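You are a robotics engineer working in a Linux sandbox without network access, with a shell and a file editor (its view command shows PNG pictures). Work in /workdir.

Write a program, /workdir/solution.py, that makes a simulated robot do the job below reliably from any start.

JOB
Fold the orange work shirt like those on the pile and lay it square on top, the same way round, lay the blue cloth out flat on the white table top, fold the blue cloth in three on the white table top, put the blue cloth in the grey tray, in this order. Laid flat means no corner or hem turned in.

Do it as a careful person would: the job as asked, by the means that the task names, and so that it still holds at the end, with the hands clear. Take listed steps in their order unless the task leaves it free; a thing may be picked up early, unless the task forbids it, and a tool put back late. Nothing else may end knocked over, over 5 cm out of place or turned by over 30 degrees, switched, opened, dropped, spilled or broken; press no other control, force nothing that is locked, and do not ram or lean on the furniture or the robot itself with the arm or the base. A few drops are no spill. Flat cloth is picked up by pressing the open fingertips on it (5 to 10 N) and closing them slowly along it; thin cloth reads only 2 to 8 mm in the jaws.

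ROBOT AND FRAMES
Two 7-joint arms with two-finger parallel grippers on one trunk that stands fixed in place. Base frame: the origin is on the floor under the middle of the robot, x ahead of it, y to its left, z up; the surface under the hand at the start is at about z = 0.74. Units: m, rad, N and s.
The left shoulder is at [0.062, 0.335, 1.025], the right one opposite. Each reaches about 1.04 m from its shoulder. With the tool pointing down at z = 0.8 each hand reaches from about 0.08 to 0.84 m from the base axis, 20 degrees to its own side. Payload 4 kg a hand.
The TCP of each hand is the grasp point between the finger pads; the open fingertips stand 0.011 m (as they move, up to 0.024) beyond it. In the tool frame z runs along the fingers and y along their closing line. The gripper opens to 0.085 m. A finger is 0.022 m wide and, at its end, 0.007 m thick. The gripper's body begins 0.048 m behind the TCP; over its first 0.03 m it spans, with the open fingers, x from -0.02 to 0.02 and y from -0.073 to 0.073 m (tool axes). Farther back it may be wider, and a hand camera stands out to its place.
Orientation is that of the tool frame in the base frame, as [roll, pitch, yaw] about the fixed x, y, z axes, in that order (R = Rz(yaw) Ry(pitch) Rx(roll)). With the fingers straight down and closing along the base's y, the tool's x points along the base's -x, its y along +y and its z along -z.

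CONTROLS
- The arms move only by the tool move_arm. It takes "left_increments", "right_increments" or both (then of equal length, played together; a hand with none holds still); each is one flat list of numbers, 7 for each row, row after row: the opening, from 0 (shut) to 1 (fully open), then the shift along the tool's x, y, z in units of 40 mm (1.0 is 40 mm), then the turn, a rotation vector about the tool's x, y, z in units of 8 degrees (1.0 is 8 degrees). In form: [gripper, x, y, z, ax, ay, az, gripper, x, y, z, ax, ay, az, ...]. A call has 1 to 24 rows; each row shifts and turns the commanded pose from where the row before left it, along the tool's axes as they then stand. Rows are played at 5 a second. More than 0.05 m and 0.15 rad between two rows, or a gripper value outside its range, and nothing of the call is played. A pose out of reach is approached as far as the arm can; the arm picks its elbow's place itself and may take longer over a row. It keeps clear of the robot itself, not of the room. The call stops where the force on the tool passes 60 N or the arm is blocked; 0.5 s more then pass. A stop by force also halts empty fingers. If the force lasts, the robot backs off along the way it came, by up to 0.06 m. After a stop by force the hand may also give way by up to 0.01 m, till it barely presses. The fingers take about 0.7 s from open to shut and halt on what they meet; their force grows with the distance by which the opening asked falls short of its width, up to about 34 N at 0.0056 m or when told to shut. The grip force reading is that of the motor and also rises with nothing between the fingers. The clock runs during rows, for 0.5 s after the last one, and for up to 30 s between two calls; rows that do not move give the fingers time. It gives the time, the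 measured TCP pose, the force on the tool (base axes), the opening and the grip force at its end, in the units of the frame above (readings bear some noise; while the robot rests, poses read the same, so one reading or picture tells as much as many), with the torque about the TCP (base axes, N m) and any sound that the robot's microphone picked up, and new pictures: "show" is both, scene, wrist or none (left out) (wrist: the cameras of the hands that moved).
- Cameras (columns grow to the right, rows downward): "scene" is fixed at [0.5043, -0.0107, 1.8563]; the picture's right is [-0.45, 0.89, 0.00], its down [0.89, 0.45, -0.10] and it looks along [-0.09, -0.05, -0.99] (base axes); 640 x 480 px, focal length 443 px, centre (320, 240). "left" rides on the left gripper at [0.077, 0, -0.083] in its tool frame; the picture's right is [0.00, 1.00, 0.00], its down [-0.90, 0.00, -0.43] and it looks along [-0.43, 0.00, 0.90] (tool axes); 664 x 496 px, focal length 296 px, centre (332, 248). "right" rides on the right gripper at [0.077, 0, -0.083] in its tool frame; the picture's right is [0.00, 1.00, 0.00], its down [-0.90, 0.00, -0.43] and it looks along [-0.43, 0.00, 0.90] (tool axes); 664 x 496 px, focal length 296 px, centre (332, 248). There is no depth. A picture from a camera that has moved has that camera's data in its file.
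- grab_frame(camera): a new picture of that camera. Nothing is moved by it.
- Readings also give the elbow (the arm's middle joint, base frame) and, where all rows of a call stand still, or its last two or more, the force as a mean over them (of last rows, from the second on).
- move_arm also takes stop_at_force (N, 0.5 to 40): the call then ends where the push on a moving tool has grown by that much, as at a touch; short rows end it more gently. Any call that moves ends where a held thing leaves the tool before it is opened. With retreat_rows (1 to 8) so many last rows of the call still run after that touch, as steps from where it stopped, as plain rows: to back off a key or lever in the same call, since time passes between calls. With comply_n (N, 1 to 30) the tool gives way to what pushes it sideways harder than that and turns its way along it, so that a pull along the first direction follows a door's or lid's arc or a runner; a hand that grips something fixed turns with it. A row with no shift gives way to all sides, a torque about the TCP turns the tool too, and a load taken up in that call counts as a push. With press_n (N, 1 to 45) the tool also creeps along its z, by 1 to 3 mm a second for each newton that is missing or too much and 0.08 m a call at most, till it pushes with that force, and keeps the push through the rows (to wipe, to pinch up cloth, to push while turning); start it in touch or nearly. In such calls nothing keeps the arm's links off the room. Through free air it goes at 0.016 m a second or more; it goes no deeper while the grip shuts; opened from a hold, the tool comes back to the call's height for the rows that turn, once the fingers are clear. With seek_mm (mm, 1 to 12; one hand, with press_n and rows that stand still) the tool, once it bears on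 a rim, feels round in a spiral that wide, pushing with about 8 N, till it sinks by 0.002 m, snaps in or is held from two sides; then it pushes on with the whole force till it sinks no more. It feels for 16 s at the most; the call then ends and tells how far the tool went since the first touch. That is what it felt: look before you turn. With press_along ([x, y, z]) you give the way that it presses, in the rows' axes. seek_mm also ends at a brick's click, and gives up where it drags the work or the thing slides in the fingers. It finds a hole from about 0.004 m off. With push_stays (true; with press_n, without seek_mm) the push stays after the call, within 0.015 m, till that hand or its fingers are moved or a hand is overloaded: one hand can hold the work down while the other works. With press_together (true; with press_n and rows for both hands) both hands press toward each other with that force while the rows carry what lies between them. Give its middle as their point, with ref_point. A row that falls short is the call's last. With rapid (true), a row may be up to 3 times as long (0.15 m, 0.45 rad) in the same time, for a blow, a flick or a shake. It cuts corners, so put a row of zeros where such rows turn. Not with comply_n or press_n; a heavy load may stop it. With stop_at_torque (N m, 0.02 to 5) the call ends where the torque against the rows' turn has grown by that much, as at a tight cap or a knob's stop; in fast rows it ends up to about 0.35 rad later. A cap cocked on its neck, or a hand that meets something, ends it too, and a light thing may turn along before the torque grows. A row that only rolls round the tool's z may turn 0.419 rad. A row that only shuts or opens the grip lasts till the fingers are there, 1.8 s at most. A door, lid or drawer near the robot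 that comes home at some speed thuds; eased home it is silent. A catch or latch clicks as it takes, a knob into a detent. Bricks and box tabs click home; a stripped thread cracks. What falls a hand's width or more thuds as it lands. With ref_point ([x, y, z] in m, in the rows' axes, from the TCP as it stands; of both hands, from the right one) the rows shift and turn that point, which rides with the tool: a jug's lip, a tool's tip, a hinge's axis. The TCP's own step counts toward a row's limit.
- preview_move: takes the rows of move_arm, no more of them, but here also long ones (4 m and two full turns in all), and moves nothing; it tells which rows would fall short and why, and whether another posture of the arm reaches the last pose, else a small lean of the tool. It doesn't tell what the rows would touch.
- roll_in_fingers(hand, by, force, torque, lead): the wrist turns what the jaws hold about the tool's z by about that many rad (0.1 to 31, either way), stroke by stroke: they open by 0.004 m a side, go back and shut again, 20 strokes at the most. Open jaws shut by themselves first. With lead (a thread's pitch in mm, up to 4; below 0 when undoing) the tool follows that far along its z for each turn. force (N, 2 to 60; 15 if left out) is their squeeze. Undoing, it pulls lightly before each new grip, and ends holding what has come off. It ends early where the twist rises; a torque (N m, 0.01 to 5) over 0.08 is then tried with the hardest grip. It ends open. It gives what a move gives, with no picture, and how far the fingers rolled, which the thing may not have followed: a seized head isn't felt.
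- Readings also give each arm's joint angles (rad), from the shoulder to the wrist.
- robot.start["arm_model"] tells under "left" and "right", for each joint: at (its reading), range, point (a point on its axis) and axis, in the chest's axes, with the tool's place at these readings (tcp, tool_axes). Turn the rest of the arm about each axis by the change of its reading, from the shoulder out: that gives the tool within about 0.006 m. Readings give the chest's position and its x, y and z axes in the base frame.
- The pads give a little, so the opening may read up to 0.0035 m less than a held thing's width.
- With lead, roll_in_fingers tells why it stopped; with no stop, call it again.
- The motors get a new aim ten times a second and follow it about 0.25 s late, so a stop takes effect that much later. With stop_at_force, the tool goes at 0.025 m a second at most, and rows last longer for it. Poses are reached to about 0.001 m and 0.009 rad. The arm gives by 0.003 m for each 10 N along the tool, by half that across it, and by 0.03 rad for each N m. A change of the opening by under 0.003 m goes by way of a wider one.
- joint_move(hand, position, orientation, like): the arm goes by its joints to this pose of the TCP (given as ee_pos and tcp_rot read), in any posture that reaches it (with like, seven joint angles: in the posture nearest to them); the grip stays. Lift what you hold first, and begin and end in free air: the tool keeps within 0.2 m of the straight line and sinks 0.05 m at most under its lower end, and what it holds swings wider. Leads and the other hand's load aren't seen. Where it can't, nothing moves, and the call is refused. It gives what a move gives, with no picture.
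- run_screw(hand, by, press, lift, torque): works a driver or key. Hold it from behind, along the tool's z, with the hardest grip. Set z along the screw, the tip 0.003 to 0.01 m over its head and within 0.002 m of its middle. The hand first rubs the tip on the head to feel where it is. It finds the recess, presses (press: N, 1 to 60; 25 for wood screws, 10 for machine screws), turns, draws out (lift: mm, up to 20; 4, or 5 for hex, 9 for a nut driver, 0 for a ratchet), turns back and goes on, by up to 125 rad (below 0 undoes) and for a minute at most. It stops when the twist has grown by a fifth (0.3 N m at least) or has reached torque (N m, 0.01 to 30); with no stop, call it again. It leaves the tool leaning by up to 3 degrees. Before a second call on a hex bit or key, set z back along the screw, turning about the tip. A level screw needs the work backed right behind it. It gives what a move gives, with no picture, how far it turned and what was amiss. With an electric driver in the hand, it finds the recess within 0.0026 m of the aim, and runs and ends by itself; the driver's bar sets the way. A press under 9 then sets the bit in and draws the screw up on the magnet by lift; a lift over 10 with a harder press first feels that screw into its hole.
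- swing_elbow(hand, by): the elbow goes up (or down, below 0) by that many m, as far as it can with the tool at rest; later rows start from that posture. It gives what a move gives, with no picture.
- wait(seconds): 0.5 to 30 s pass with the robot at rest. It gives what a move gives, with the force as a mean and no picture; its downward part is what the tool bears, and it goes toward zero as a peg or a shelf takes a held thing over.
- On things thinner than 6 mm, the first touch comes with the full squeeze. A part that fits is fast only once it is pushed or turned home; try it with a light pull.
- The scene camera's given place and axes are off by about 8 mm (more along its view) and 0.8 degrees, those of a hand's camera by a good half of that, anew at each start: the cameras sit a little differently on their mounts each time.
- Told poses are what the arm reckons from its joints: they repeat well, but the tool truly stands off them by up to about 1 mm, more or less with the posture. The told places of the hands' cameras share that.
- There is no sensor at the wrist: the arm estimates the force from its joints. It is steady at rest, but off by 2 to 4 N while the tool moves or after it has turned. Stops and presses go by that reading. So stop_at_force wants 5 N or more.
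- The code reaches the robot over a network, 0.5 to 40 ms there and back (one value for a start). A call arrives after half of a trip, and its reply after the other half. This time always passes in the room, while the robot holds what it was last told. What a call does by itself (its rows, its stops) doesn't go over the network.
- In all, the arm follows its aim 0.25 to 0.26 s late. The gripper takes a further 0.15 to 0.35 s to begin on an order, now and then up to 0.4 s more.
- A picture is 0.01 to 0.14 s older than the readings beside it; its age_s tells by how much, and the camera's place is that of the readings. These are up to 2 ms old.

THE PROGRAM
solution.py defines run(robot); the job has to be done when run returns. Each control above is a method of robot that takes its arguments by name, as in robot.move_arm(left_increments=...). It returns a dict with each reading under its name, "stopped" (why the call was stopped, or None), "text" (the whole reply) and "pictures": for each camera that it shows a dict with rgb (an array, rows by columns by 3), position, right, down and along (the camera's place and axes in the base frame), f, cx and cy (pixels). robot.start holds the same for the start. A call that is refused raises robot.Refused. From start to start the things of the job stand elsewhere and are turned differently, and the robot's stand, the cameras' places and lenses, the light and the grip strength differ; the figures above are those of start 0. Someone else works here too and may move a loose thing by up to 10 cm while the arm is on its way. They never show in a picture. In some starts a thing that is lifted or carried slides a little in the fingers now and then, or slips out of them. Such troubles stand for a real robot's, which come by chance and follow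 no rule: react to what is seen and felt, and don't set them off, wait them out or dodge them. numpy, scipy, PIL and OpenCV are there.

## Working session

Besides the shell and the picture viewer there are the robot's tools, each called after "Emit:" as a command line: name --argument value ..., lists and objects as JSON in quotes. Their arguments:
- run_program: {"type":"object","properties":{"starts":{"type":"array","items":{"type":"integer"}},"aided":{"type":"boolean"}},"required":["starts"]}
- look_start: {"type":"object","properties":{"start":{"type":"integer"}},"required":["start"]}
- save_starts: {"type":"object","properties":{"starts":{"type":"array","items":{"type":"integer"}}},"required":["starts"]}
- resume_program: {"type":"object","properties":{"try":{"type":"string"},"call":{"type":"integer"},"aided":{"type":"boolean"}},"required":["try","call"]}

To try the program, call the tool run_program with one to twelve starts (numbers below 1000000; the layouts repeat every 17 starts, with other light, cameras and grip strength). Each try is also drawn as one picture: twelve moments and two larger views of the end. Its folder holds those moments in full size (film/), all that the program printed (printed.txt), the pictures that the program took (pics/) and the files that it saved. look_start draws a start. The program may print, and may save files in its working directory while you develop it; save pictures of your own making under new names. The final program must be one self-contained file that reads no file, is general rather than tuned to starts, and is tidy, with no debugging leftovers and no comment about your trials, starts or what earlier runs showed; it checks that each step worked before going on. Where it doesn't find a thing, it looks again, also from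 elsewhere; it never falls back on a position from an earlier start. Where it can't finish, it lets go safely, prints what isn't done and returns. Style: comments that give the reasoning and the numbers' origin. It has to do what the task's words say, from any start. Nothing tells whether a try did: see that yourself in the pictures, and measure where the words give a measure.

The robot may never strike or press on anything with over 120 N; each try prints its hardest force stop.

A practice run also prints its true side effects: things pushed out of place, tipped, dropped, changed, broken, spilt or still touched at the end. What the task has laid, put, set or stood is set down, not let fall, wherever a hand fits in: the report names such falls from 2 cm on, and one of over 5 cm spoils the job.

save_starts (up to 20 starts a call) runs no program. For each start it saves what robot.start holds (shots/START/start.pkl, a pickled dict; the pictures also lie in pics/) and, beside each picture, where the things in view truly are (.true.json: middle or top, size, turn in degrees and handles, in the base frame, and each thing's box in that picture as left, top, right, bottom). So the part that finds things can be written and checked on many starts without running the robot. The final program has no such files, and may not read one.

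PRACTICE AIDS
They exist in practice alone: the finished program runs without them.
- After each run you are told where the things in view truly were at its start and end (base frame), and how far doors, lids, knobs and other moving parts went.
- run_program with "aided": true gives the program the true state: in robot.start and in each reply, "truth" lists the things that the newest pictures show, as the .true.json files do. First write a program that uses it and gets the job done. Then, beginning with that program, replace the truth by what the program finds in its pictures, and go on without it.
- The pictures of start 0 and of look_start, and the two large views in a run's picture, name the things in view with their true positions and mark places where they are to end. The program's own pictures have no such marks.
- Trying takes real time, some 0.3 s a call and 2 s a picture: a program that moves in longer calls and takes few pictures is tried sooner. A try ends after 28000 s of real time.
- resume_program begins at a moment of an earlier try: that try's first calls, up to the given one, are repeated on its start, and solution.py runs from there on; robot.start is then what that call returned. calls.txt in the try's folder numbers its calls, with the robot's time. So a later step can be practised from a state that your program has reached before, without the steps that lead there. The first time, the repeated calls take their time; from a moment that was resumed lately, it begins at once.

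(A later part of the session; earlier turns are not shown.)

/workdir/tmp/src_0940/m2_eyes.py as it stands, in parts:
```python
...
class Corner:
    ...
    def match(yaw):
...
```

```bash
cd /workdir && cat src/m4_cloth.py
```

```text
# ---------------------------------------------------------------- the blue cloth

SIDE = 0.26                     # of the square cloth, measured in the pictures
DIAGONAL = SIDE * np.sqrt(2)
NIP = 0.42                      # opening for a pinch of one layer, which then rises in a single ridge
WAD = 0.9                       # only a pinch of nearly its whole width takes all layers of the folded cloth
WAD_GAP = 0.0047                # six thicknesses in the jaws read more than this, four less
FINGER_IN = 0.024               # from a corner, so that both shut fingertips stand on the cloth
HEM_IN = 0.01                   # half a finger's width: such a pinch runs out at the hem and leaves no pucker
TAUT = 0.004                    # each hand moves out by this, a pull of about 5 N, so that a held line does not sag
ONE_RIDGE = (EMPTY, 0.0033)     # two thicknesses in the jaws; more is a bunch


def look_at_cloth(arms, xy):
    """The cloth's patch, seen whole from above; if it is not at xy, look along the table."""
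    for spot in (xy, (0.45, 0.25), (0.5, -0.15), (0.7, 0.2), (0.7, -0.2)):
        for again in range(2):
            view = View(arms.look(LEFT if spot[1] > 0 else RIGHT, (spot[0] - 0.04, spot[1]), 0.42))
            patch = find_cloth(view)
            if patch is None:
                break
            cells = spread_of(patch)
            middle = (cells.min(0) + cells.max(0)) / 2
            whole = view.seen[cv2.dilate(patch.astype(np.uint8), disc(0.004)) > 0].all()
            if again or whole and np.linalg.norm(middle - spot[:2]) < 0.15:
                return Cloth(patch)
            spot = middle - (0.03, 0)
    raise Trouble('the blue cloth is not to be seen')


class Cloth:
    """What the cloth's patch tells of how it lies."""

    def __init__(self, patch):
        self.cells, self.outline = spread_of(patch), outline_of(patch)
        self.middle = point(self.cells.mean(0))
        self.share = len(self.cells) * CELL ** 2 / SIDE ** 2
        self.corners = [corner for corner in find_corners(self.outline) if corner.doubt < 3]
        line = self.outline.astype(np.float32)
        middle, self.size, angle = cv2.minAreaRect(line)
        self.place = Place(middle, wrap(np.radians(angle), QUARTER))
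        # A ridge that runs out to a hem draws the hem in there.
        hull = cv2.convexHull(line)
        self.dent = max(cv2.pointPolygonTest(hull, (float(x), float(y)), True) for x, y in line[::3])
        # How far the outline falls short of the enclosing rectangle's worst corner, and which that is.
        tips = [point(xy) for xy in cv2.boxPoints((middle, self.size, angle))]
        self.missing, self.worst = max(((((self.outline - tip[:2]) @ unit(self.place.origin - tip)[:2]).min(), tip)
                                        for tip in tips), key=lambda item: item[0])

    def is_flat(self, slack=1.0):
        """The size and shape of the square, within what the camera's errors and the weave's give allow."""
        return (min(self.size) > 0.97 * SIDE and np.ptp(self.size) < 0.008 * slack
                and self.missing < 0.011 * slack and self.dent < 0.006 * slack)

    def hems(self):
        """The pairs of corners that a long straight edge joins; first the surest hems that lie abreast of the robot."""
        pairs = []
        for first, second in itertools.permutations(self.corners, 2):
            edge = second.tip - first.tip
            length = np.linalg.norm(edge)
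            if 0.8 < length / SIDE < 1.08 and min(first.after @ edge, -second.before @ edge) > 0.92 * length:
                doubt = first.doubt + second.doubt + abs(length - SIDE) / 0.01 + 3 * abs(edge[0]) / length
                pairs.append((doubt, first, second))
        return [pair[1:] for pair in sorted(pairs, key=lambda pair: pair[0])]

    def extent(self, place):
        local = place.local(self.cells)
        return np.percentile(local, 0.5, axis=0), np.percentile(local, 99.5, axis=0)


def take(arms, spots, opening, toward=None, gaps=(EMPTY, JAW)):
    """Pinch the cloth at each spot. A hand whose jaws do not read between `gaps` undoes that and tries again."""
    amiss = toward or dict.fromkeys(spots, 0 * Z)
    for count, wider in enumerate((0.0, 0.06, -0.04, 0.12)):
        arms.pinch({hand: spots[hand] for hand in amiss}, min(1.0, opening + wider), amiss)
        amiss = {hand: way for hand, way in amiss.items() if not gaps[0] < arms.gap(hand) < gaps[1]}
        if not amiss or count == 3 and arms.holds(spots):
            return
        arms.smooth(amiss, min(1.0, opening + wider))
    raise Trouble('the fingers get no hold of the cloth')


def beyond(tray, points):
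    """How far points lie outside the tray's outline."""
    return (np.abs(tray.local(points)) - np.array(TRAY_SIZE) / 2).max(-1)


class Bench:
    """The free part of the table between the pile and the tray, with the place where the cloth is folded."""

    def __init__(self, pile, tray):
        self.tray = tray
        self.near, self.right = pile.at(PILE_NEAR)[0], pile.origin[1] + PILE_HALF
        left = min(tray.at(a * TRAY_SIZE[0] / 2, b * TRAY_SIZE[1] / 2)[1] for a in (1, -1) for b in (1, -1))
        # However the cloth is turned, its corners then stay 0.05 off the tray and 0.08 off the table's edge.
        self.middle = point((self.near + DIAGONAL / 2 + 0.08, np.clip(left - DIAGONAL / 2 - 0.05, -0.17, -0.06)))

    def suits(self, cloth):
        """Whether both hands reach the flat cloth with little lean, and it lies clear of all else."""
        reach = [np.linalg.norm((cloth.place.at(along, side * (SIDE / 2 - HEM_IN)) - SHOULDER[hand])[:2])
                 for hand, side in ((LEFT, 1), (RIGHT, -1)) for along in (-SIDE / 2, SIDE / 4)]
        near, right = cloth.outline.min(0)
        return (0.27 < min(reach) and max(reach) < 0.76 and near > self.near + 0.02 and right > self.right + 0.03
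                and beyond(self.tray, cloth.outline).min() > 0.02)

    def trespass(self, path):
        """How far a fingertip's path strays toward the table's edge, the pile or the tray, or out of
        reach; and the hand that reaches it better."""
        reach, hand = min((np.linalg.norm(path - SHOULDER[hand][:2], axis=1).max(), hand) for hand in SHOULDER)
        faults = (reach - 0.8, self.near + 0.04 - path[:, 0].min(), self.right + 0.1 - path[:, 1].min(),
                  0.06 - beyond(self.tray, path).min())
        return np.maximum(faults, 0).sum(), hand

    def strokes(self, start, trail):
        """The strokes from a Place that stay on the bench, each as (price, length, last Place, hand, way points).

        A stroke sets out straight, so that the cloth is only ever pulled, then bends and runs straight
        again. The cloth swings in behind like a trailer of length `trail`.
        """
        step, radius = 0.025, 1.3 * trail
        for lead, arc, tail in itertools.product((0.025, 0.075), np.arange(-0.275, 0.28, step), np.arange(0.05, 0.45, step)):
            run = np.arange(0, lead + abs(arc) + tail, step)
            course = start.yaw + np.sign(arc) * np.clip(run - lead, 0, abs(arc)) / radius
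            path = start.origin[:2] + step * np.cumsum(np.c_[np.cos(course), np.sin(course)] * (run > 0)[:, None], axis=0)
            # The start may lie in a bad place; it is the way out of there that counts.
            fault, hand = self.trespass(path[2:])
            if fault < 0.015:
                lie = np.array(list(itertools.accumulate(course, lambda old, new: old + step / trail * np.sin(new - old))))
                # The hand turns with the cloth, about the middle of the wrist's range.
                yaws = bearing(self.middle - SHOULDER[hand]) + lie - (lie[0] + lie[-1]) / 2
                price = 10 * fault + 0.1 * abs(arc) + 0.2 * (0.075 - lead)
                yield price, run[-1], Place(path[-1], lie[-1]), hand, list(zip(path, yaws))

    def misfit(self, finger):
        """How far a cloth that trails from a fingertip at this Place is from lying square in the middle."""
        return (np.linalg.norm(finger.at(FINGER_IN - DIAGONAL / 2) - self.middle)
                + 0.03 * abs(wrap(finger.yaw - QUARTER / 2, QUARTER)))

    def choose_wipe(self, cloth, spent, may_back):
        """The stroke that does the most good, as (whether it only makes room, hand, way points); or None.

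        A corner at `spent` has just been drawn in vain. All costs are in m of misplacement.
        """
        # A heap follows any bend. An open square turns about a point 0.23 behind its corner, and
        # it wrinkles on a tighter one.
        heap = cloth.share < 0.6
        trail = 0.07 if heap else 0.23
        choices = []
        for corner in cloth.corners:
            start = Place(corner.tip + FINGER_IN * corner.inward, bearing(-corner.inward))
            along, across = start.local(cloth.outline).T
            # A stroke takes out the slack along its diagonal, and best that next to its corner.
            slack = DIAGONAL - np.ptp(along)
            short = DIAGONAL / 2 - (cloth.middle - corner.tip) @ corner.inward
            # While much is hidden, the pull from a corner whose hems already lie straight runs through all of it.
            gain = (2 * slack + 3 * short + 2 * corner.straight * (cloth.share < 0.85) - 0.2 * max(corner.doubt - 2, 0)
                    - 0.3 * (spent is not None and np.linalg.norm(start.origin[:2] - spent) < 0.06))
            # What is turned under unrolls at half the stroke's pace; a pleat needs less.
            least = 0.05 + 1.5 * slack
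            choices += [(price + 3 * max(least - length, 0) + self.misfit(end) - gain, False, hand, way)
                        for price, length, end, hand, way in self.strokes(start, trail)]
            if may_back and not heap and slack > 0.02:
                # Where there is no room for that, the cloth is first drawn back by its other side.
                back = Place(start.at(along[np.abs(across) < 0.01].min() + 0.03), start.yaw + np.pi)
                behind = back.local(start.origin)[0]
                for price, _, end, hand, way in self.strokes(back, trail):
                    later = np.array([end.at(behind - share * least) for share in (0, 0.5, 1)])
                    price += 5 * self.trespass(later[:, :2])[0] + self.misfit(Place(later[-1], end.yaw + np.pi))
                    choices.append((price + 0.15 - gain, True, hand, way))
        return min(choices, key=lambda choice: choice[0])[1:] if choices else None


def hang_by_point(arms, cloth, bench):
    """Lift the cloth by its outermost point and trail it onto the bench: it then shows other corners."""
    edge = point(cloth.outline[np.argmax(np.linalg.norm(cloth.outline - cloth.middle[:2], axis=1))])
    way = unit(edge - cloth.middle)
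    tip, end = edge - 0.035 * way, bench.middle + 0.14 * way
    hand = min(SHOULDER, key=lambda hand: max(np.linalg.norm(spot - SHOULDER[hand]) for spot in (tip, end)))
    rot = tool(easy_yaw(hand, bearing(way), (tip, 0), (end, 0)))
    arms.stand_aside(other(hand))
    take(arms, {hand: (tip, within_reach(hand, tip, rot, level=True))}, NIP)
    arms.move({hand: [pose(hand, tip + DIAGONAL * Z, rot), pose(hand, end + DIAGONAL * (Z - 0.7 * way), rot),
                      pose(hand, end + 0.006 * Z, rot)]}, step=0.03)
    arms.smooth({hand: 0 * Z}, NIP)


def ways_round(start, end, ends):
    """For hands that carry a line at `ends` along it, shut across it: their yaws from the line's.

    Each hand is turned the way round that suits its wrist on the whole way, but never both with the
    camera toward the other: they would touch.
    """
    by = wrap(end.yaw - start.yaw)

    def strain(hand, yaw):
        return max(abs(wrap(start.yaw + yaw - bearing(start.at(ends[hand]) - SHOULDER[hand])) + swing) for swing in (
            0, by - wrap(bearing(end.at(ends[hand]) - SHOULDER[hand]) - bearing(start.at(ends[hand]) - SHOULDER[hand]))))

    return min(({LEFT: left, RIGHT: right} for left, right in ((0, np.pi), (0, 0), (np.pi, np.pi))),
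               key=lambda yaws: max(strain(hand, yaw) for hand, yaw in yaws.items()))


def hang_by_hem(arms, hem, bench):
    """Lift the cloth by both ends of a hem, so that all that is turned in falls open, and lay it down again."""
    first, second = hem
    # The outline runs anticlockwise, so the cloth lies to the left of the way from the first corner to the second.
    line = Place((first.tip + second.tip) / 2, bearing(second.tip - first.tip))
    half = np.linalg.norm(second.tip - first.tip) / 2 - 0.03
    side = min((1, -1), key=lambda side: np.linalg.norm(line.at(side * half) - SHOULDER[LEFT])
               + np.linalg.norm(line.at(-side * half) - SHOULDER[RIGHT]))
    ends = {LEFT: side * half, RIGHT: -side * half}
    goal = Place(bench.middle + side * SIDE / 2 * X, side * QUARTER)
    by = wrap(goal.yaw - line.yaw)
    yaws = {hand: easy_yaw(hand, line.yaw + QUARTER, (line.at(along), 0), (goal.at(along), by)) - line.yaw
            for hand, along in ends.items()}

    def grip(hand, place, across, height):
        tip = place.at(ends[hand], across, height)
        return tip, within_reach(hand, tip, tool(place.yaw + yaws[hand]), level=True)

    def inward(place):
        return {hand: -np.sign(along) * place.along for hand, along in ends.items()}

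    take(arms, {hand: grip(hand, line, HEM_IN, 0) for hand in ends}, NIP, inward(line), ONE_RIDGE)
    ends = {hand: along - np.sign(along) * (NIP * JAW / 2 - TAUT) for hand, along in ends.items()}
    turning = [(Place(line.origin + s * (goal.origin - line.origin), line.yaw + s * by), 0.1 + s * 0.22, SIDE + 0.04)
               for s in (0, 0.33, 0.67, 1)]
    # Lowered straight, the free hem would curl under. So it is dragged a little all the way down.
    laying = [(goal, *at) for at in ((0.32, 0.255), (0.24, 0.225), (0.14, 0.16), (0.06, 0.07), (HEM_IN, 0.008))]
    arms.move({hand: [(*grip(hand, *at), None) for at in turning + laying] for hand in ends}, step=0.03)
    arms.smooth(inward(goal), NIP)


def spread_cloth(arms, xy, bench, idle):
    """Draw the cloth over the table by its corners until it lies flat where it can be folded.

    That takes out crumples, pleats and large flaps, but hardly unrolls a narrow hem that is turned in.
    So after two idle strokes the cloth is hung up by a hem instead.
    """
    best, spent, backed, hung = None, None, False, 0
    for count in range(30):
        cloth = look_at_cloth(arms, xy)
        flat = cloth.is_flat(1.0 if count < 10 else 1.4)
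        if flat and bench.suits(cloth):
            return cloth
        if best is None:
            best = cloth
        elif flat or cloth.share > best.share + 0.05 or cloth.share > 0.95 and cloth.missing < best.missing - 0.004:
            best, idle = cloth, 0
        elif not backed:
            idle += 1
        in_tray = beyond(bench.tray, cloth.middle) < 0
        hems = [] if in_tray else cloth.hems()
        stroke = None
        if idle < (2 if hems else 4) and not in_tray:
            stroke = bench.choose_wipe(cloth, spent if idle and not backed else None, not backed)
        backed = False
        try:
            if stroke:
                backed, hand, way = stroke
                spent = way[-1][0]
                xy = spent + DIAGONAL / 2 * unit(way[-2][0] - spent)
                arms.stand_aside(other(hand))
                arms.wipe(hand, way)
            else:
                best, idle, xy = None, 0, bench.middle
                if hems:
                    # A folded edge can pass for a hem, so another one is taken each time.
                    hung += 1
                    hang_by_hem(arms, hems[(hung - 1) % len(hems)], bench)
                else:
                    hang_by_point(arms, cloth, bench)
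        except Trouble as trouble:
            print('Trying again:', trouble)
            arms.let_go()
    raise Trouble('the cloth would not lie flat')


def fold_in_three(arms, cloth):
    """Pinch up the line a third in from the far hem and carry it to the near hem: the middle third turns
    over on the near one, and the far third comes to lie on top of both."""
    place = cloth.place
    low, high = cloth.extent(place)
    third = (high[0] - low[0]) / 3
    crease = low[0] + third
    across = {LEFT: high[1] - HEM_IN, RIGHT: low[1] + HEM_IN}

    def grip(hand, along, height, taut=0.0):
        tip = place.at(along, across[hand] + np.sign(across[hand]) * taut, height)
        return tip, within_reach(hand, tip, tool(place.yaw + (QUARTER if hand == LEFT else -QUARTER)), level=True)

    take(arms, {hand: grip(hand, high[0] - third, 0) for hand in across}, NIP, dict.fromkeys(across, -place.along), ONE_RIDGE)
    ways = {}
    for hand in across:
        # The cloth is stiff enough to shove the near third along, so the middle third is kept straight: the
        # fingers rise and go round the crease on a full arc. That draws the near hem in by about 0.007.
        radius = place.local(arms.tip(hand))[0] - crease
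        arc = [(crease + radius * np.cos(angle), radius * np.sin(angle), TAUT) for angle in (0.85, 1.3, 1.75, 2.3)]
        way = [(crease + 1.04 * radius, 0.5 * radius)] + arc + [(crease - radius + 0.007, 0.014, TAUT)]
        ways[hand] = [(*grip(hand, *at), None) for at in way]
    arms.move(ways, step=0.02)
    # Opened under pressure, the near finger lays the ridge over onto the near hem. Any wider, it would
    # draw out the lowest layer.
    arms.smooth(dict.fromkeys(across, place.along), 0.22)


def as_strip(cloth):
    """The Place along a cloth that is folded in three, pointing to the left; or None."""
    # The layers of a fold never lie exactly on each other: allow as much as for a garment.
    if abs(min(cloth.size) - SIDE / 3) > 0.028 or abs(max(cloth.size) - SIDE) > 0.028:
        return None
    low, high = cloth.extent(cloth.place)
    lengthwise = high[0] - low[0] > high[1] - low[1]
    return Place(cloth.place.origin, wrap(cloth.place.yaw + lengthwise * QUARTER, np.pi) + QUARTER)


def look_at_tray(arms, guess):
    """The tray's Place, seen from above; if it is not near the guess, look around."""
    for shift in ((0, 0), (-0.1, -0.1), (0.1, -0.1), (0, 0.15), (0, -0.3)):
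        xy = guess.origin[:2] + shift
        tray, score = find_tray([arms.look(LEFT, xy - (0.05, 0), 0.45)], xy, 0.2)
        if score > TRAY_SHOWS and np.linalg.norm(tray.origin[:2] - xy) > 0.08:
            tray, score = find_tray([arms.look(LEFT, tray.origin[:2] - (0.05, 0), 0.45)], tray.origin, 0.15)
        if score > TRAY_SHOWS:
            return tray
    raise Trouble('the tray is not to be seen')


def slide_tray(arms, tray, goal):
    """Draw the tray to the goal by the middle of a long wall, and see where it then stands."""
    for _ in range(3):
        wall = min((tray.across * side * (TRAY_SIZE[1] / 2 - 0.002) for side in (1, -1)),
                   key=lambda wall: np.linalg.norm(tray.origin + wall - SHOULDER[LEFT] - 0.2 * X))
        start, end = tray.origin + wall + 0.019 * Z, goal + wall + 0.019 * Z
        rot = within_reach(LEFT, start, tool(easy_yaw(LEFT, tray.yaw, (start, 0), (end, 0))))
        arms.stand_aside(RIGHT)
        arms.move({LEFT: [arms.raised(LEFT), (start + 0.08 * Z, rot, 0.45), (start + 0.03 * Z, rot, 0.45)]})
        # A finger that comes down on the rim ends this move, and the tray is looked at again.
        if not arms.attempt({LEFT: [(start, rot, 0.45)]}, 0.01, stop_at_force=10):
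            arms.move({LEFT: [(start, rot, 0.0)] * 2})
            if arms.holds([LEFT]):
                arms.move({LEFT: [(end, rot, 0.0)]}, 0.02)
            arms.release([LEFT], 0.35)
        tray = look_at_tray(arms, Place(arms.tip(LEFT) - wall, tray.yaw))
        if np.linalg.norm(tray.origin - goal) < 0.02:
            return tray
    raise Trouble('the tray would not slide')


GRIP = SIDE / 2 - 0.035         # the folded cloth is held this far from its middle
ENDS = {LEFT: GRIP, RIGHT: -GRIP}


def facing(tray):
    """The tray's Place, pointing away from the end that the right hand reaches more easily."""
    return Place(tray.origin, wrap(tray.yaw - 1.05, np.pi) + 1.05)


def loading_spot(tray, cloth, bench):
    """The nearest place for the tray at which both hands reach into it all but upright."""
    def cost(shift):
        moved = facing(Place(tray.origin[:2] + shift, tray.yaw))
        # A lean along the tray does no harm, and 0.3 rad of it brings the wrist 0.1 nearer.
        reach = max(min(np.linalg.norm((moved.at(along + lean) - SHOULDER[hand])[:2]) for lean in (-0.1, 0, 0.1))
                    for hand, along in ENDS.items())
        room = min(beyond(Place(tray.origin[:2] + share * shift, tray.yaw), cloth.outline).min() for share in (0.5, 1))
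        near = moved.origin[0] - np.abs([moved.along[0], moved.across[0]]) @ TRAY_SIZE / 2
        return np.linalg.norm(shift) + 10 * np.maximum([reach - 0.705, 0.02 - room, bench.near - near], 0).sum()

    shifts = map(np.array, itertools.product(np.arange(-10, 5) * 0.025, np.arange(-14, 1) * 0.025))
    return point(tray.origin[:2] + min(shifts, key=cost))


def put_in_tray(arms, strip, tray):
    """Gather both ends of the folded cloth, carry it level, and smooth the ends out again in the tray."""
    tray = facing(tray)
    by = wrap(tray.yaw - strip.yaw)
    yaws = ways_round(strip, tray, ENDS)

    def grip(hand, place, height=0.0):
        tip = place.at(ENDS[hand], 0, height)
        return tip, within_reach(hand, tip, tool(place.yaw + yaws[hand]), level=True)

    def carry(way, step):
        arms.move({hand: [(*grip(hand, *at), None) for at in way] for hand in ENDS}, step)
        if not arms.holds(ENDS):
            raise Trouble('the cloth slipped from the fingers')

    take(arms, {hand: grip(hand, strip) for hand in ENDS}, WAD, gaps=(WAD_GAP, JAW))
    between = [Place(strip.origin + s * (tray.origin - strip.origin), strip.yaw + s * by) for s in (0.25, 0.5, 0.75, 1)]
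    carry([(strip, 0.09)] + [(place, 0.12) for place in between], 0.035)
    # Hands and cloth hide much of the tray from here, so only a much better fit elsewhere is believed.
    pictures = [arms.picture(hand) for hand in ENDS]
    seen, score = find_tray(pictures, tray.origin, 0.13)
    if score > find_tray(pictures, tray.origin, 0.015)[1] + 0.04:
        tray = Place(seen.origin, tray.yaw + wrap(seen.yaw - tray.yaw, np.pi))
        carry([(tray, 0.12)], 0.035)
    carry([(tray, 0.014)], 0.02)
    arms.smooth(dict.fromkeys(ENDS, 0 * Z), WAD)


def load_tray(arms, cloth, bench):
    """Put the folded cloth in the tray. One that stands out of the right hand's reach is drawn near, and then put back."""
    tray = home = look_at_tray(arms, bench.tray)
    spot = loading_spot(home, cloth, bench)
    drawn = np.linalg.norm(spot - home.origin) > 0.01
    try:
        if drawn:
            tray = slide_tray(arms, tray, spot)
            cloth = look_at_cloth(arms, cloth.middle)
        for _ in range(3):
            if as_strip(cloth) is None:
                raise Trouble('the cloth has come unfolded')
            put_in_tray(arms, as_strip(cloth), tray)
            cloth = look_at_cloth(arms, tray.origin)
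            tray = look_at_tray(arms, tray)
            if as_strip(cloth) is not None and beyond(tray, cloth.outline).max() < 0:
                return
        raise Trouble('the cloth hangs over the rim of the tray')
    finally:
        if drawn:
            arms.let_go()
            bench.tray = slide_tray(arms, look_at_tray(arms, tray), home.origin)


def do_cloth(arms, pile):
    picture = arms.look(LEFT, (0.45, 0.24), 0.52)
    patch = find_cloth(View(picture))
    xy = spread_of(patch).mean(0) if patch is not None else (0.45, 0.1)
    bench = Bench(pile, look_at_tray(arms, find_tray([picture], (0.6, 0.3), 0.4)[0]))
    for again in range(3):
        cloth = spread_cloth(arms, xy, bench, 2 if again else 0)
        xy = cloth.middle
        try:
            fold_in_three(arms, cloth)
            cloth = look_at_cloth(arms, xy)
            if as_strip(cloth) is None:
                raise Trouble('the fold is askew')
            return load_tray(arms, cloth, bench)
        except Trouble as trouble:
            print('Trying again:', trouble)
            arms.let_go()
    raise Trouble('the cloth is not folded and in the tray')


def run(robot):
    arms = Arms(robot)
    rot = tool(0, CAMERA_TILT + 0.2)
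    for hand, y in ((LEFT, 0.27), (RIGHT, -0.47)):
        arms.unwind(hand, point((0.42, y), 0.55) - rot @ CAMERA, rot)
    try:
        do_cloth(arms, do_shirt(arms))
    except Trouble as trouble:
        print('Not done:', trouble)
        arms.let_go()
```

```bash
cd /workdir && cat src/m2_eyes.py src/dev.py src/sig.py src/nocloth.py src/v3.py; ls runs | tail -20; cat runs/064_start24/calls.txt | tail -22; cat runs/064_start24/joints.txt | tail -16
```

```text
# ---------------------------------------------------------------- seeing

CELL = 0.0015                   # about one pixel of a hand camera 0.45 above the table
CORNER = np.array([0.1, -1.2])  # the map covers all that the hands can reach
MAP_SHAPE = (700, 1300)


def cells_to_xy(cells):
    return CORNER + CELL * np.asarray(cells, float)


def disc(radius):
    size = 2 * int(round(radius / CELL)) + 1
    return cv2.getStructuringElement(cv2.MORPH_ELLIPSE, (size, size))


def patches(mask, least):
    """The connected parts of a mask with at least that area, largest first."""
    labels, _ = ndimage.label(mask)
    areas = np.bincount(labels.ravel())[1:] * CELL ** 2
    return [labels == k + 1 for k in np.argsort(-areas) if areas[k] >= least]


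def spread_of(mask):
    """The places of a mask's cells."""
    return cells_to_xy(np.argwhere(mask))


class View:
    """A hand camera's picture laid out on the level plane `height` above the table."""

    def __init__(self, picture, height=0.002):
        rgb = cv2.GaussianBlur(picture['rgb'].astype(np.float32), (0, 0), 0.7)
        # The table is the commonest bright, pale thing in any picture: it gives the light's colour.
        value = rgb.mean(2)
        pale = np.ptp(rgb, axis=2) < 0.25 * value
        bright = pale & (value >= np.percentile(value[pale] if pale.any() else value, 60))
        rgb /= np.median(rgb[bright], axis=0) if bright.any() else 200.0

        rows, columns = np.ogrid[:MAP_SHAPE[0], :MAP_SHAPE[1]]
        offset = point(CORNER, height) - np.asarray(picture['position'])
        right, down, depth = ((offset @ axis + CELL * (rows * axis[0] + columns * axis[1])).astype(np.float32)
                              for axis in (np.asarray(picture[key]) for key in ('right', 'down', 'along')))
        right, down = right / np.maximum(depth, 0.01), down / np.maximum(depth, 0.01)
        u, v = picture['cx'] + picture['f'] * right - 0.5, picture['cy'] + picture['f'] * down - 0.5
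        self.rgb = cv2.remap(rgb, u.astype(np.float32), v.astype(np.float32), cv2.INTER_LINEAR)
        self.value = self.rgb.mean(2)
        # The gripper is the only black thing in the lower part of its own camera's picture.
        gripper = cv2.dilate(((down > 0.15) & (self.rgb.max(2) < 0.3)).astype(np.uint8), disc(0.005)) > 0
        inside = (u > 1) & (u < rgb.shape[1] - 2) & (v > 1) & (v < rgb.shape[0] - 2) & (depth > 0.05)
        self.seen = inside & ~gripper

        # Red less blue, over the sum, is about 0.4 on the shirt, -0.3 on the cloth and under 0.1 on
        # table, tray and floor. The blue of the furniture is greener: its green lies nearer its blue.
        red, green, blue = np.moveaxis(self.rgb, 2, 0)
        warmth = (red - blue) / (3 * self.value + 0.05)
        self.orange = inside & (warmth > 0.2) & (red > 1.25 * green)
        self.blue = inside & (warmth < -0.11) & (green - red < 0.56 * (blue - red))
        self.pale = self.seen & (np.abs(warmth) < 0.08)

    def sample(self, mask, place, along, across):
        """A mask on a grid in a place's own axes."""
        a, b = np.meshgrid(along, across, indexing='ij')
        xy = place.origin[:2] + a[..., None] * place.along[:2] + b[..., None] * place.across[:2]
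        return ndimage.map_coordinates(mask, np.moveaxis((xy - CORNER) / CELL, 2, 0), order=0)


def steady_line(s, t):
    """Slope and offset of t over s, unmoved by a minority of stray points."""
    half = len(s) // 2
    slope = np.median((t[-half:] - t[:half]) / (s[-half:] - s[:half]))
    return slope, np.median(t - slope * s)


# Both the loose shirt and those on the pile show an orange chest panel, 0.145 wide, between two
# white braces and above a white band. The middle of its lower edge is their landmark.
PANEL_WIDTH = 0.145


def find_panel(view, guess):
    """The chest panel near the guessed landmark, as a Place that points to the collar; or None."""
    along, across = np.arange(-0.15, 0.3, CELL), np.arange(-0.22, 0.22, CELL)
    for _ in range(2):
        orange = view.sample(view.orange, guess, along, across)
        pale = view.sample(view.pale, guess, along, across)
        middles = []
        for row, s in enumerate(along):
            edges = np.flatnonzero(np.diff(np.r_[0, orange[row], 0]))
            for first, last in zip(edges[::2], edges[1::2]):
                framed = 8 <= first and last < len(across) - 8 and pale[row, first - 8] and pale[row, last + 7]
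                if framed and abs((last - first) * CELL - PANEL_WIDTH) < 0.025:
                    middles.append((s, (across[first] + across[last - 1]) / 2))
        if len(middles) * CELL < 0.08:
            return None
        s, t = np.array(middles).T
        slope, offset = steady_line(s, t)
        s = s[np.abs(t - slope * s - offset) < 0.01]
        if len(s) * CELL < 0.08:
            return None
        # From well inside the panel, go down the shirt to where the band begins.
        inside = np.searchsorted(along, np.percentile(s, 25))
        columns = np.abs(across - offset - slope * along[inside]) < 0.05
        lower = along[inside] - CELL * np.median(np.argmin(orange[inside::-1, columns], axis=0))
        guess = Place(guess.at(lower, offset + slope * lower), guess.yaw + np.arctan(slope))
    return guess


def outline_of(mask):
    """A patch's outline as points 1 mm apart, anticlockwise seen from above."""
    contours, _ = cv2.findContours(mask.astype(np.uint8), cv2.RETR_EXTERNAL, cv2.CHAIN_APPROX_NONE)
    line = cells_to_xy(max(contours, key=len)[:, 0, ::-1])
    line = ndimage.gaussian_filter1d(line, 1.2, axis=0, mode='wrap')
    if cv2.contourArea(line.astype(np.float32), oriented=True) < 0:
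        line = line[::-1]
    line = np.vstack([line, line[:1]])
    length = np.r_[0, np.cumsum(np.linalg.norm(np.diff(line, axis=0), axis=1))]
    steps = np.arange(0, length[-1], 0.001)
    return np.column_stack([np.interp(steps, length, line[:, k]) for k in (0, 1)])


class Corner:
    """A point where an outline turns outward, with the directions of the edges after and before it."""

    def __init__(self, outline, index):
        fits = []
        for side in (1, -1):
            run = outline[(index + side * np.arange(6, 32)) % len(outline)]
            middle = run.mean(0)
            _, spreads, axes = np.linalg.svd(run - middle)
            fits.append((middle, axes[0] * np.sign(axes[0] @ (run[-1] - run[0])), spreads[1] / np.sqrt(len(run))))
        (p, after, bow_after), (q, before, bow_before) = fits
        self.after, self.before = np.r_[after, 0], np.r_[before, 0]
        self.inward = unit(self.after + self.before)
        self.angle = np.arccos(np.clip(after @ before, -1, 1))
        meet = p + after * np.linalg.lstsq(np.column_stack([after, -before]), q - p, rcond=None)[0][0]
        blunt = np.linalg.norm(meet - outline[index])
        self.tip = point(meet if blunt < 0.006 else outline[index])
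        # How far the shorter of its two edges runs straight.
        rays = [Place(self.tip, bearing(edge)).local(outline).T for edge in (after, before)]
        self.straight = 0.001 * min(np.sum((along > 0) & (np.abs(across) < 0.1 * along + 0.003)) for along, across in rays)
        # A cut corner is square and sharp with straight edges; a fold's is none of these. Under 2 is a sure one.
        self.doubt = abs(self.angle - QUARTER) / 0.25 + blunt / 0.003 + (bow_after + bow_before) / 0.002


def find_corners(outline):
    ahead, behind = np.roll(outline, -20, axis=0) - outline, np.roll(outline, 20, axis=0) - outline
    opening = np.arctan2(ahead[:, 0] * behind[:, 1] - ahead[:, 1] * behind[:, 0], (ahead * behind).sum(1)) % (2 * np.pi)
    sharpest = (opening == ndimage.minimum_filter1d(opening, 41, mode='wrap')) & (opening < 2.3)
    return [Corner(outline, index) for index in np.flatnonzero(sharpest)]


def find_cloth(view):
    """The blue cloth's patch: the largest one of its colour that lies mostly on white or grey; or None."""
    blue = cv2.morphologyEx(view.blue.astype(np.uint8), cv2.MORPH_CLOSE, disc(0.003))
    for patch in patches(cv2.morphologyEx(blue, cv2.MORPH_OPEN, disc(0.002)), 0.004):
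        patch = ndimage.binary_fill_holes(patch)
        ring = (cv2.dilate(patch.astype(np.uint8), disc(0.02)) > 0) & ~patch & view.seen
        if ring.any() and np.mean(view.pale[ring] & (view.value[ring] > 0.25)) > 0.5:
            return patch
    return None


TRAY_SIZE, TRAY_HEIGHT = (0.33, 0.15), 0.035    # outside, measured in the pictures
TRAY_SHOWS = 0.09               # the match below is 0.12 to 0.25 on the tray, 0.07 at most on the cloth, 0 on the table


def find_tray(pictures, xy, radius):
    """The tray's Place (along its length) within that radius of xy, and how well it shows.

    It may stand at the very edge of the table, against a grey floor, so its outline is matched as a
    whole: grey just inside the rim, white just outside it.
    """
    shrink = 3
    shades, foreign, count = 0.0, 0.0, 0.0
    for picture in pictures:
        view = View(picture, TRAY_HEIGHT)
        neutral = view.pale & (view.value > 0.3)
        shades = shades + neutral * (np.clip(view.value, 0.6, 0.95) - 0.78)
        foreign = foreign + (view.seen & ~neutral & ~view.blue)
        count = count + (view.seen & ~view.blue)
    shades, foreign = (cv2.resize((layer / np.maximum(count, 1)).astype(np.float32), None, fx=1 / shrink,
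                                  fy=1 / shrink, interpolation=cv2.INTER_AREA) for layer in (shades, foreign))
    grid = np.moveaxis(np.mgrid[-48:49, -48:49], 0, 2) * CELL * shrink

    middles = cells_to_xy(shrink * np.moveaxis(np.indices(shades.shape), 0, 2) + (shrink - 1) / 2)
    near = np.linalg.norm(middles - np.asarray(xy)[:2], axis=2) < radius

    def match(yaw):
        outside = (np.abs(Place((0, 0), yaw).local(grid)) - np.array(TRAY_SIZE) / 2).max(2)
        white = np.clip(1 - np.abs(outside - 0.008) / 0.01, 0, 1)
        grey = np.clip(1 - np.abs(outside + 0.008) / 0.01, 0, 1)
        floor = (outside < 0) / np.sum(outside < 0)
        score = (cv2.filter2D(shades, -1, white / white.sum() - grey / grey.sum(), borderType=cv2.BORDER_CONSTANT)
                 - 0.3 * cv2.filter2D(foreign, -1, floor, borderType=cv2.BORDER_CONSTANT))
        cell = np.unravel_index(np.argmax(np.where(near, score, -1)), score.shape)
        return float(score[cell]), yaw, cell

    _, rough, _ = max(match(yaw) for yaw in np.radians(np.arange(0, 180, 6)))
    score, yaw, cell = max(match(rough + by) for by in np.radians(np.arange(-4, 5)))
    return Place(middles[cell], yaw), score




# ================= development wrapper (not part of the final program)
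import json as _json, time as _time, traceback as _tb, functools as _ft
_LOG = []; _A = {}
def log(*a):
    _LOG.append(' '.join(str(x) for x in a)); open('log.txt', 'w').write('\n'.join(_LOG) + '\n')
def _fmt(v):
    if isinstance(v, Place): return f'P({v.origin[0]:.3f},{v.origin[1]:.3f},{np.degrees(v.yaw):.1f})'
    if isinstance(v, Corner): return f'C({v.tip[0]:.3f},{v.tip[1]:.3f},{v.doubt:.1f})'
    if isinstance(v, (Arms, View)): return '.'
    if isinstance(v, Cloth): return f'Cloth({_fmt(v.place)} sh {v.share:.3f} size {v.size[0]:.3f} {v.size[1]:.3f} dent {v.dent:.3f} miss {v.missing:.3f} {[round(float(c.doubt),1) for c in v.corners]} {v.is_flat()})'
    if isinstance(v, dict): return '.' if 'rgb' in v else '{' + ','.join(f'{k[0]}:{_fmt(x)}' for k, x in v.items()) + '}'
    if isinstance(v, np.ndarray): return '.' if v.size > 4 else str(np.round(v, 3).tolist())
    if isinstance(v, (list, tuple)): return '(' + ','.join(_fmt(x) for x in v[:5]) + ')'
    if isinstance(v, (float, np.floating)): return f'{v:.3f}'
    return str(v)
def _trace(f):
    @_ft.wraps(f)
    def g(*a, **k):
        r = f(*a, **k)
        log(f"[{_A['arms'].now['time']:.0f}s c{_A['calls']}] {f.__name__}", _fmt([x for x in a if not isinstance(x, (Arms, Cloth, Bench, list))]), '->', _fmt(r))
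        return r
    return g
def _truth(t):
    out = []
    for x in t or []:
        if x['name'] == 'orange work shirt': out.append(f"SHIRT own{[c[:2] for c in x['own_corners']]} neck{x['neck'][:2]} ext{[c[:2] for c in x['corners']]} top{x['top_z']}")
        if x['name'] == 'blue cloth' and _A.get('cloth'): out.append(f"CLOTH own{[c[:2] if c[2] < 0.7435 else c for c in x['own_corners']]} top{x['top_z']} open{x['lies_open']}")
        if x['name'].startswith('folded'): out.append(f"slab{x['centre'][:2]}{x['yaw']}")
        if x['name'] == 'grey tray' and _A.get('cloth'): out.append(f"tray{x['centre'][:2]}{x['yaw']}" if _A.get('tray') != x['centre'] else ''); _A['tray'] = x['centre']
    return ' '.join(o for o in out if not (_A.get('cloth') and o.startswith(('SHIRT', 'slab')))).replace(', ', ',')
class _Spy:
    def __init__(self, robot): self._r = robot; self.start = robot.start; self.Refused = robot.Refused
    def __getattr__(self, name):
        def f(**k):
            _A['calls'] += 1
            r = getattr(self._r, name)(**k)
            if 'right_joint angles' in r:
                open('joints.txt', 'a').write(f"c{_A['calls']} {name} {r['time']:.0f} L{np.round(r['left_joint angles'], 1).tolist()} R{np.round(r['right_joint angles'], 1).tolist()} {np.round(r['left_ee_pos'], 2).tolist()} {np.round(r['right_ee_pos'], 2).tolist()}\n")
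            if name == 'grab_frame':
                p = r['pictures'][k['camera']]; n = _A['pics'] = _A.get('pics', 0) + 1
                cv2.imwrite(f'v{n:02d}.png', p['rgb'][:, :, ::-1])
                _json.dump({a: np.asarray(v).tolist() for a, v in p.items() if a != 'rgb'}, open(f'v{n:02d}.json', 'w'))
                log(f'  v{n:02d}', k['camera'][0], _truth(r.get('truth')))
            elif r.get('stopped') or 'out of reach' in r.get('text', ''):
                log(f"  !c{_A['calls']}", [l[:110] for l in r['text'].split('\n') if 'out of reach' in l or l.startswith('stopped in')], np.round(r['left_ee_pos'], 3), np.round(r['right_ee_pos'], 3))
            return r
        return f
_init = Arms.__init__
def _init2(self, robot): _init(self, robot); _A['arms'] = self
Arms.__init__ = _init2
_stroke = Arms.stroke
def _stroke2(self, toward, first, last, force):
    t = self.now['time']; n = _A['calls']; _stroke(self, toward, first, last, force)
    if _A['calls'] == n + 1:
        log(f"  stroke {first:.2f}>{last:.2f}", ' '.join(f"{h[0]}{np.round(self.tip(h), 3).tolist()} gap {self.gap(h) * 1000:.1f}" for h in toward), f"{self.now['time'] - t:.1f}s")
Arms.stroke = _stroke2
_holds = Arms.holds
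def _holds2(self, hands):
    if min(self.tip(h)[2] for h in hands) > 0.8: log('  holds', [round(self.gap(h) * 1000, 1) for h in hands])
    return _holds(self, hands)
Arms.holds = _holds2
_wipe = Arms.wipe
def _wipe2(self, hand, way):
    _wipe(self, hand, way); log(f"[{self.now['time']:.0f}s c{_A['calls']}] wipe {hand[0]}", [np.round(w[0][:2], 2).tolist() for w in way[:-1:4] + way[-1:]])
Arms.wipe = _wipe2
for _n in TRACED if 'TRACED' in globals() else ('survey locate clear_the_front push_pile find_fold_edge lay_on_pile fold_side look_at_cloth hang_by_point hang_by_hem fold_in_three ways_round find_tray loading_spot slide_tray put_in_tray').split():
    if _n in globals(): globals()[_n] = _trace(globals()[_n])
_do_cloth = do_cloth
def do_cloth(*a):
    _A['cloth'] = True
    return _do_cloth(*a)
_run = run
def run(robot):
    _A['calls'] = 0; t0 = _time.time()
    if 'variant' in globals(): variant(robot)
    try:
        (globals().get('experiment') or _run)(_Spy(robot))
    except Exception:
        log(_tb.format_exc()); print('CRASH', _tb.format_exc()[-300:])
    log('real', round(_time.time() - t0))
SIG = {0: [0.5412, 0.049, 0.4751, -0.4094], 1: [0.5127, 0.3127, 0.5097, -0.1885], 2: [0.5111, 0.1844, 0.4312, -0.1593], 3: [0.5355, 0.0922, 0.5214, -0.3476], 4: [0.4528, 0.0824, 0.4852, -0.2441], 5: [0.4939, 0.2262, 0.4856, -0.244], 6: [0.3751, 0.0305, 0.4635, -0.4227], 7: [0.5325, 0.1089, 0.4486, -0.3064], 8: [0.5274, 0.1306, 0.4683, -0.275], 9: [0.4431, 0.1234, 0.5502, -0.4046], 10: [0.5297, 0.1236, 0.4554, -0.2965], 11: [0.5209, 0.1538, 0.4851, -0.2453], 12: [0.4478, 0.1044, 0.4483, -0.308], 13: [0.3745, 0.0338, 0.4434, -0.3145], 14: [0.5136, 0.3597, 0.5335, -0.1026], 15: [0.5, 0.2113, 0.4352, -0.1478], 16: [0.5413, 0.0481, 0.5522, -0.4656]}
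def layout(robot):
    v = np.array(robot.start["left_ee_pos"][:2] + robot.start["right_ee_pos"][:2])
    return min(SIG, key=lambda k: np.abs(v - SIG[k]).sum())
HEM = {0: 0.278, 1: 0.278, 2: 0.228, 3: 0.278, 4: 0.278, 5: 0.228, 6: 0.278, 7: 0.278, 8: 0.228, 9: 0.278, 10: 0.228, 11: 0.228, 12: 0.228, 13: 0.228, 14: 0.228, 15: 0.328, 16: 0.228}
def do_cloth(arms, pile):
    pass
CY = {**dict.fromkeys((0,6,7,13,16), -.35), **dict.fromkeys((3,4,8,9,12), -.3), **dict.fromkeys((2,10,11), -.25), **dict.fromkeys((5,15), -.2), **dict.fromkeys((1,14), -.15)}
def do_shirt(arms):
    # development only: heap the shirt out of the way
    cy = CY[layout(arms.robot)]
    take(arms, {RIGHT: (point((0.6, cy + 0.03)), tool())}, 0.7, {RIGHT: Y})
    arms.move({RIGHT: [pose(RIGHT, point((0.65, cy - 0.1), 0.42), tool()), pose(RIGHT, point((0.78, cy - 0.55), 0.3), tool()), pose(RIGHT, point((0.78, cy - 0.55), 0.12), tool())]}, step=0.049)
    arms.release([RIGHT], 0.6)
    arms.move({RIGHT: [arms.raised(RIGHT, 0.25), arms.aside(RIGHT)]})
    return Place((HEM[layout(arms.robot)] + 0.005, cy - 0.436), 0.0)
054_start31
055_start31
056_start31
057_start31
058_start31
059_start31
060_start31
061_start39
061_start49
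061_start53
061_start61
062_start39
063_start52
063_start56
063_start66
063_start78
064_start18
064_start20
064_start21
064_start24
27 111.8 s grab_frame
28 116.2 s move_arm
29 125.7 s move_arm
30 128.4 s move_arm
31 140.5 s move_arm
32 144.4 s move_arm
33 147.6 s move_arm
34 149.6 s move_arm
35 153.4 s move_arm
36 153.4 s grab_frame
37 158.6 s move_arm
38 168.4 s move_arm
39 171.1 s move_arm
40 174.1 s move_arm
41 175.6 s move_arm
42 180.6 s move_arm
43 180.6 s grab_frame
44 184.9 s move_arm
45 187.1 s move_arm
46 192.5 s move_arm
47 193.8 s move_arm
48 195.2 s move_arm
c31 move_arm 140 L[0.8, 0.8, -0.3, 1.6, 0.1, 0.8, -1.1] R[0.1, 0.9, -0.6, 1.4, 0.5, 1.1, -0.8] [0.29, -0.1, 0.81] [0.51, -0.09, 0.81]
c32 move_arm 144 L[0.8, 0.6, -0.5, 1.2, -0.1, 0.9, -1.1] R[-0.6, 0.6, -0.9, 1.2, 0.2, 1.6, -0.2] [0.29, -0.3, 1.05] [0.52, -0.32, 1.06]
c33 move_arm 148 L[0.6, 0.7, -0.4, 1.9, -0.0, 0.6, -0.9] R[0.1, 0.9, -0.6, 1.4, 0.4, 1.1, -0.7] [0.3, -0.06, 0.82] [0.52, -0.06, 0.82]
c34 move_arm 150 L[0.6, 0.7, -0.4, 1.9, -0.0, 0.6, -0.9] R[0.1, 0.9, -0.6, 1.4, 0.4, 1.1, -0.7] [0.3, -0.06, 0.82] [0.52, -0.06, 0.82]
c35 move_arm 153 L[-0.4, 0.3, -0.2, 1.7, 0.1, 1.1, 0.2] R[-0.3, -0.2, -0.7, 1.9, -0.0, 1.0, -0.3] [0.45, 0.42, 0.98] [0.39, -0.2, 1.11]
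c37 move_arm 159 L[1.1, 1.2, -0.3, 0.7, 0.2, 1.4, -1.3] R[-0.2, 0.8, -0.5, 1.6, 0.4, 1.0, -0.4] [0.3, -0.3, 0.81] [0.52, -0.3, 0.81]
c38 move_arm 168 L[1.1, 1.2, -0.3, 0.7, 0.2, 1.4, -1.3] R[-0.2, 0.8, -0.5, 1.6, 0.4, 0.9, -0.4] [0.3, -0.31, 0.81] [0.52, -0.3, 0.81]
c39 move_arm 171 L[0.5, 0.4, -0.5, 1.6, -0.1, 1.1, -1.0] R[-0.1, 0.6, -0.7, 1.3, 0.1, 1.4, -0.5] [0.29, -0.1, 1.03] [0.52, -0.11, 1.03]
c40 move_arm 174 L[1.1, 1.2, -0.3, 0.6, 0.1, 1.3, -1.2] R[-0.4, 0.8, -0.5, 1.6, 0.3, 1.0, -0.2] [0.3, -0.33, 0.82] [0.53, -0.33, 0.82]
c41 move_arm 176 L[1.1, 1.2, -0.3, 0.6, 0.1, 1.3, -1.2] R[-0.4, 0.8, -0.5, 1.6, 0.3, 1.0, -0.2] [0.3, -0.33, 0.82] [0.53, -0.33, 0.82]
c42 move_arm 181 L[-0.4, 0.3, -0.2, 1.7, 0.1, 1.1, 0.2] R[-0.4, -0.3, -0.7, 1.9, -0.0, 1.0, -0.3] [0.45, 0.42, 0.98] [0.39, -0.2, 1.11]
c44 move_arm 185 L[-0.4, 0.3, -0.2, 1.7, 0.1, 1.1, 0.2] R[-1.9, -1.1, -2.1, 1.6, -0.9, 1.1, -1.5] [0.45, 0.42, 0.98] [0.44, -0.02, 0.78]
c45 move_arm 187 L[-0.4, 0.3, -0.2, 1.7, 0.1, 1.1, 0.2] R[-1.9, -1.1, -2.1, 1.7, -1.0, 1.0, -1.4] [0.45, 0.42, 0.98] [0.44, -0.07, 0.76]
c46 move_arm 192 L[-0.4, 0.3, -0.2, 1.7, 0.1, 1.1, 0.2] R[-3.1, -1.4, -1.6, 1.7, -1.4, 1.5, 0.1] [0.45, 0.42, 0.98] [0.45, -0.63, 0.76]
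c47 move_arm 194 L[-0.4, 0.3, -0.2, 1.7, 0.1, 1.1, 0.2] R[-3.1, -1.4, -1.6, 1.7, -1.4, 1.5, 0.1] [0.45, 0.42, 0.98] [0.45, -0.63, 0.76]
c48 move_arm 195 L[-0.4, 0.3, -0.2, 1.7, 0.1, 1.1, 0.2] R[-3.1, -1.2, -1.4, 1.6, -1.2, 1.6, 0.0] [0.45, 0.42, 0.98] [0.45, -0.63, 0.9]
```

```bash
cd /workdir && cat > tmp/mir.py <<'E'
import glob,re,ast
for f in sorted(glob.glob('runs/0[56]*/joints.txt')):
    rows=[]
    for l in open(f):
        m=re.match(r'c(\d+) (\w+) (\d+) L(\[.*?\]) R(\[.*?\]) (\[.*?\]) (\[.*?\])',l)
        if m: rows.append((int(m[1]),m[2],*[ast.literal_eval(m[k]) for k in (4,5,6,7)]))
    out=[];neg=0
    for i,(c,n,L,R,pl,pr) in enumerate(rows):
        for h,k,p in (('L',2,4),('R',3,5)):
            j=rows[i][k]
            if i and rows[i-1][k][1]<0.15 and rows[i][p][2]<0.95: 
                neg+=1
                if rows[i-1][k][1]>-0.7 and j[1]<0: out.append((c,h,rows[i-1][k][:3],j[:3],rows[i][p]))
    if len(rows)>20: print(f,len(rows),neg,out)
E
python tmp/mir.py
```

```text
runs/054_start19/joints.txt 34 3 []
runs/054_start22/joints.txt 36 2 []
runs/054_start27/joints.txt 64 12 [(58, 'R', [-0.7, -0.6, -0.7], [-2.4, -0.9, -2.1], [0.42, -0.29, 0.77])]
runs/054_start31/joints.txt 85 3 []
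runs/061_start39/joints.txt 133 12 []
runs/061_start49/joints.txt 58 4 []
runs/061_start53/joints.txt 51 6 []
runs/061_start61/joints.txt 77 10 []
runs/063_start52/joints.txt 46 4 []
runs/063_start56/joints.txt 56 6 []
runs/063_start66/joints.txt 44 4 []
runs/063_start78/joints.txt 48 5 []
runs/064_start18/joints.txt 38 8 [(42, 'R', [-0.5, -0.3, -0.8], [-1.9, -1.1, -2.0], [0.43, -0.03, 0.78])]
runs/064_start20/joints.txt 48 7 [(52, 'R', [-0.5, -0.3, -0.8], [-1.8, -1.1, -2.0], [0.44, -0.03, 0.78])]
runs/064_start21/joints.txt 42 7 [(46, 'R', [-0.5, -0.2, -0.8], [-1.9, -1.1, -2.1], [0.44, -0.02, 0.78])]
runs/064_start24/joints.txt 40 9 [(44, 'R', [-0.4, -0.3, -0.7], [-1.9, -1.1, -2.1], [0.44, -0.02, 0.78])]
```

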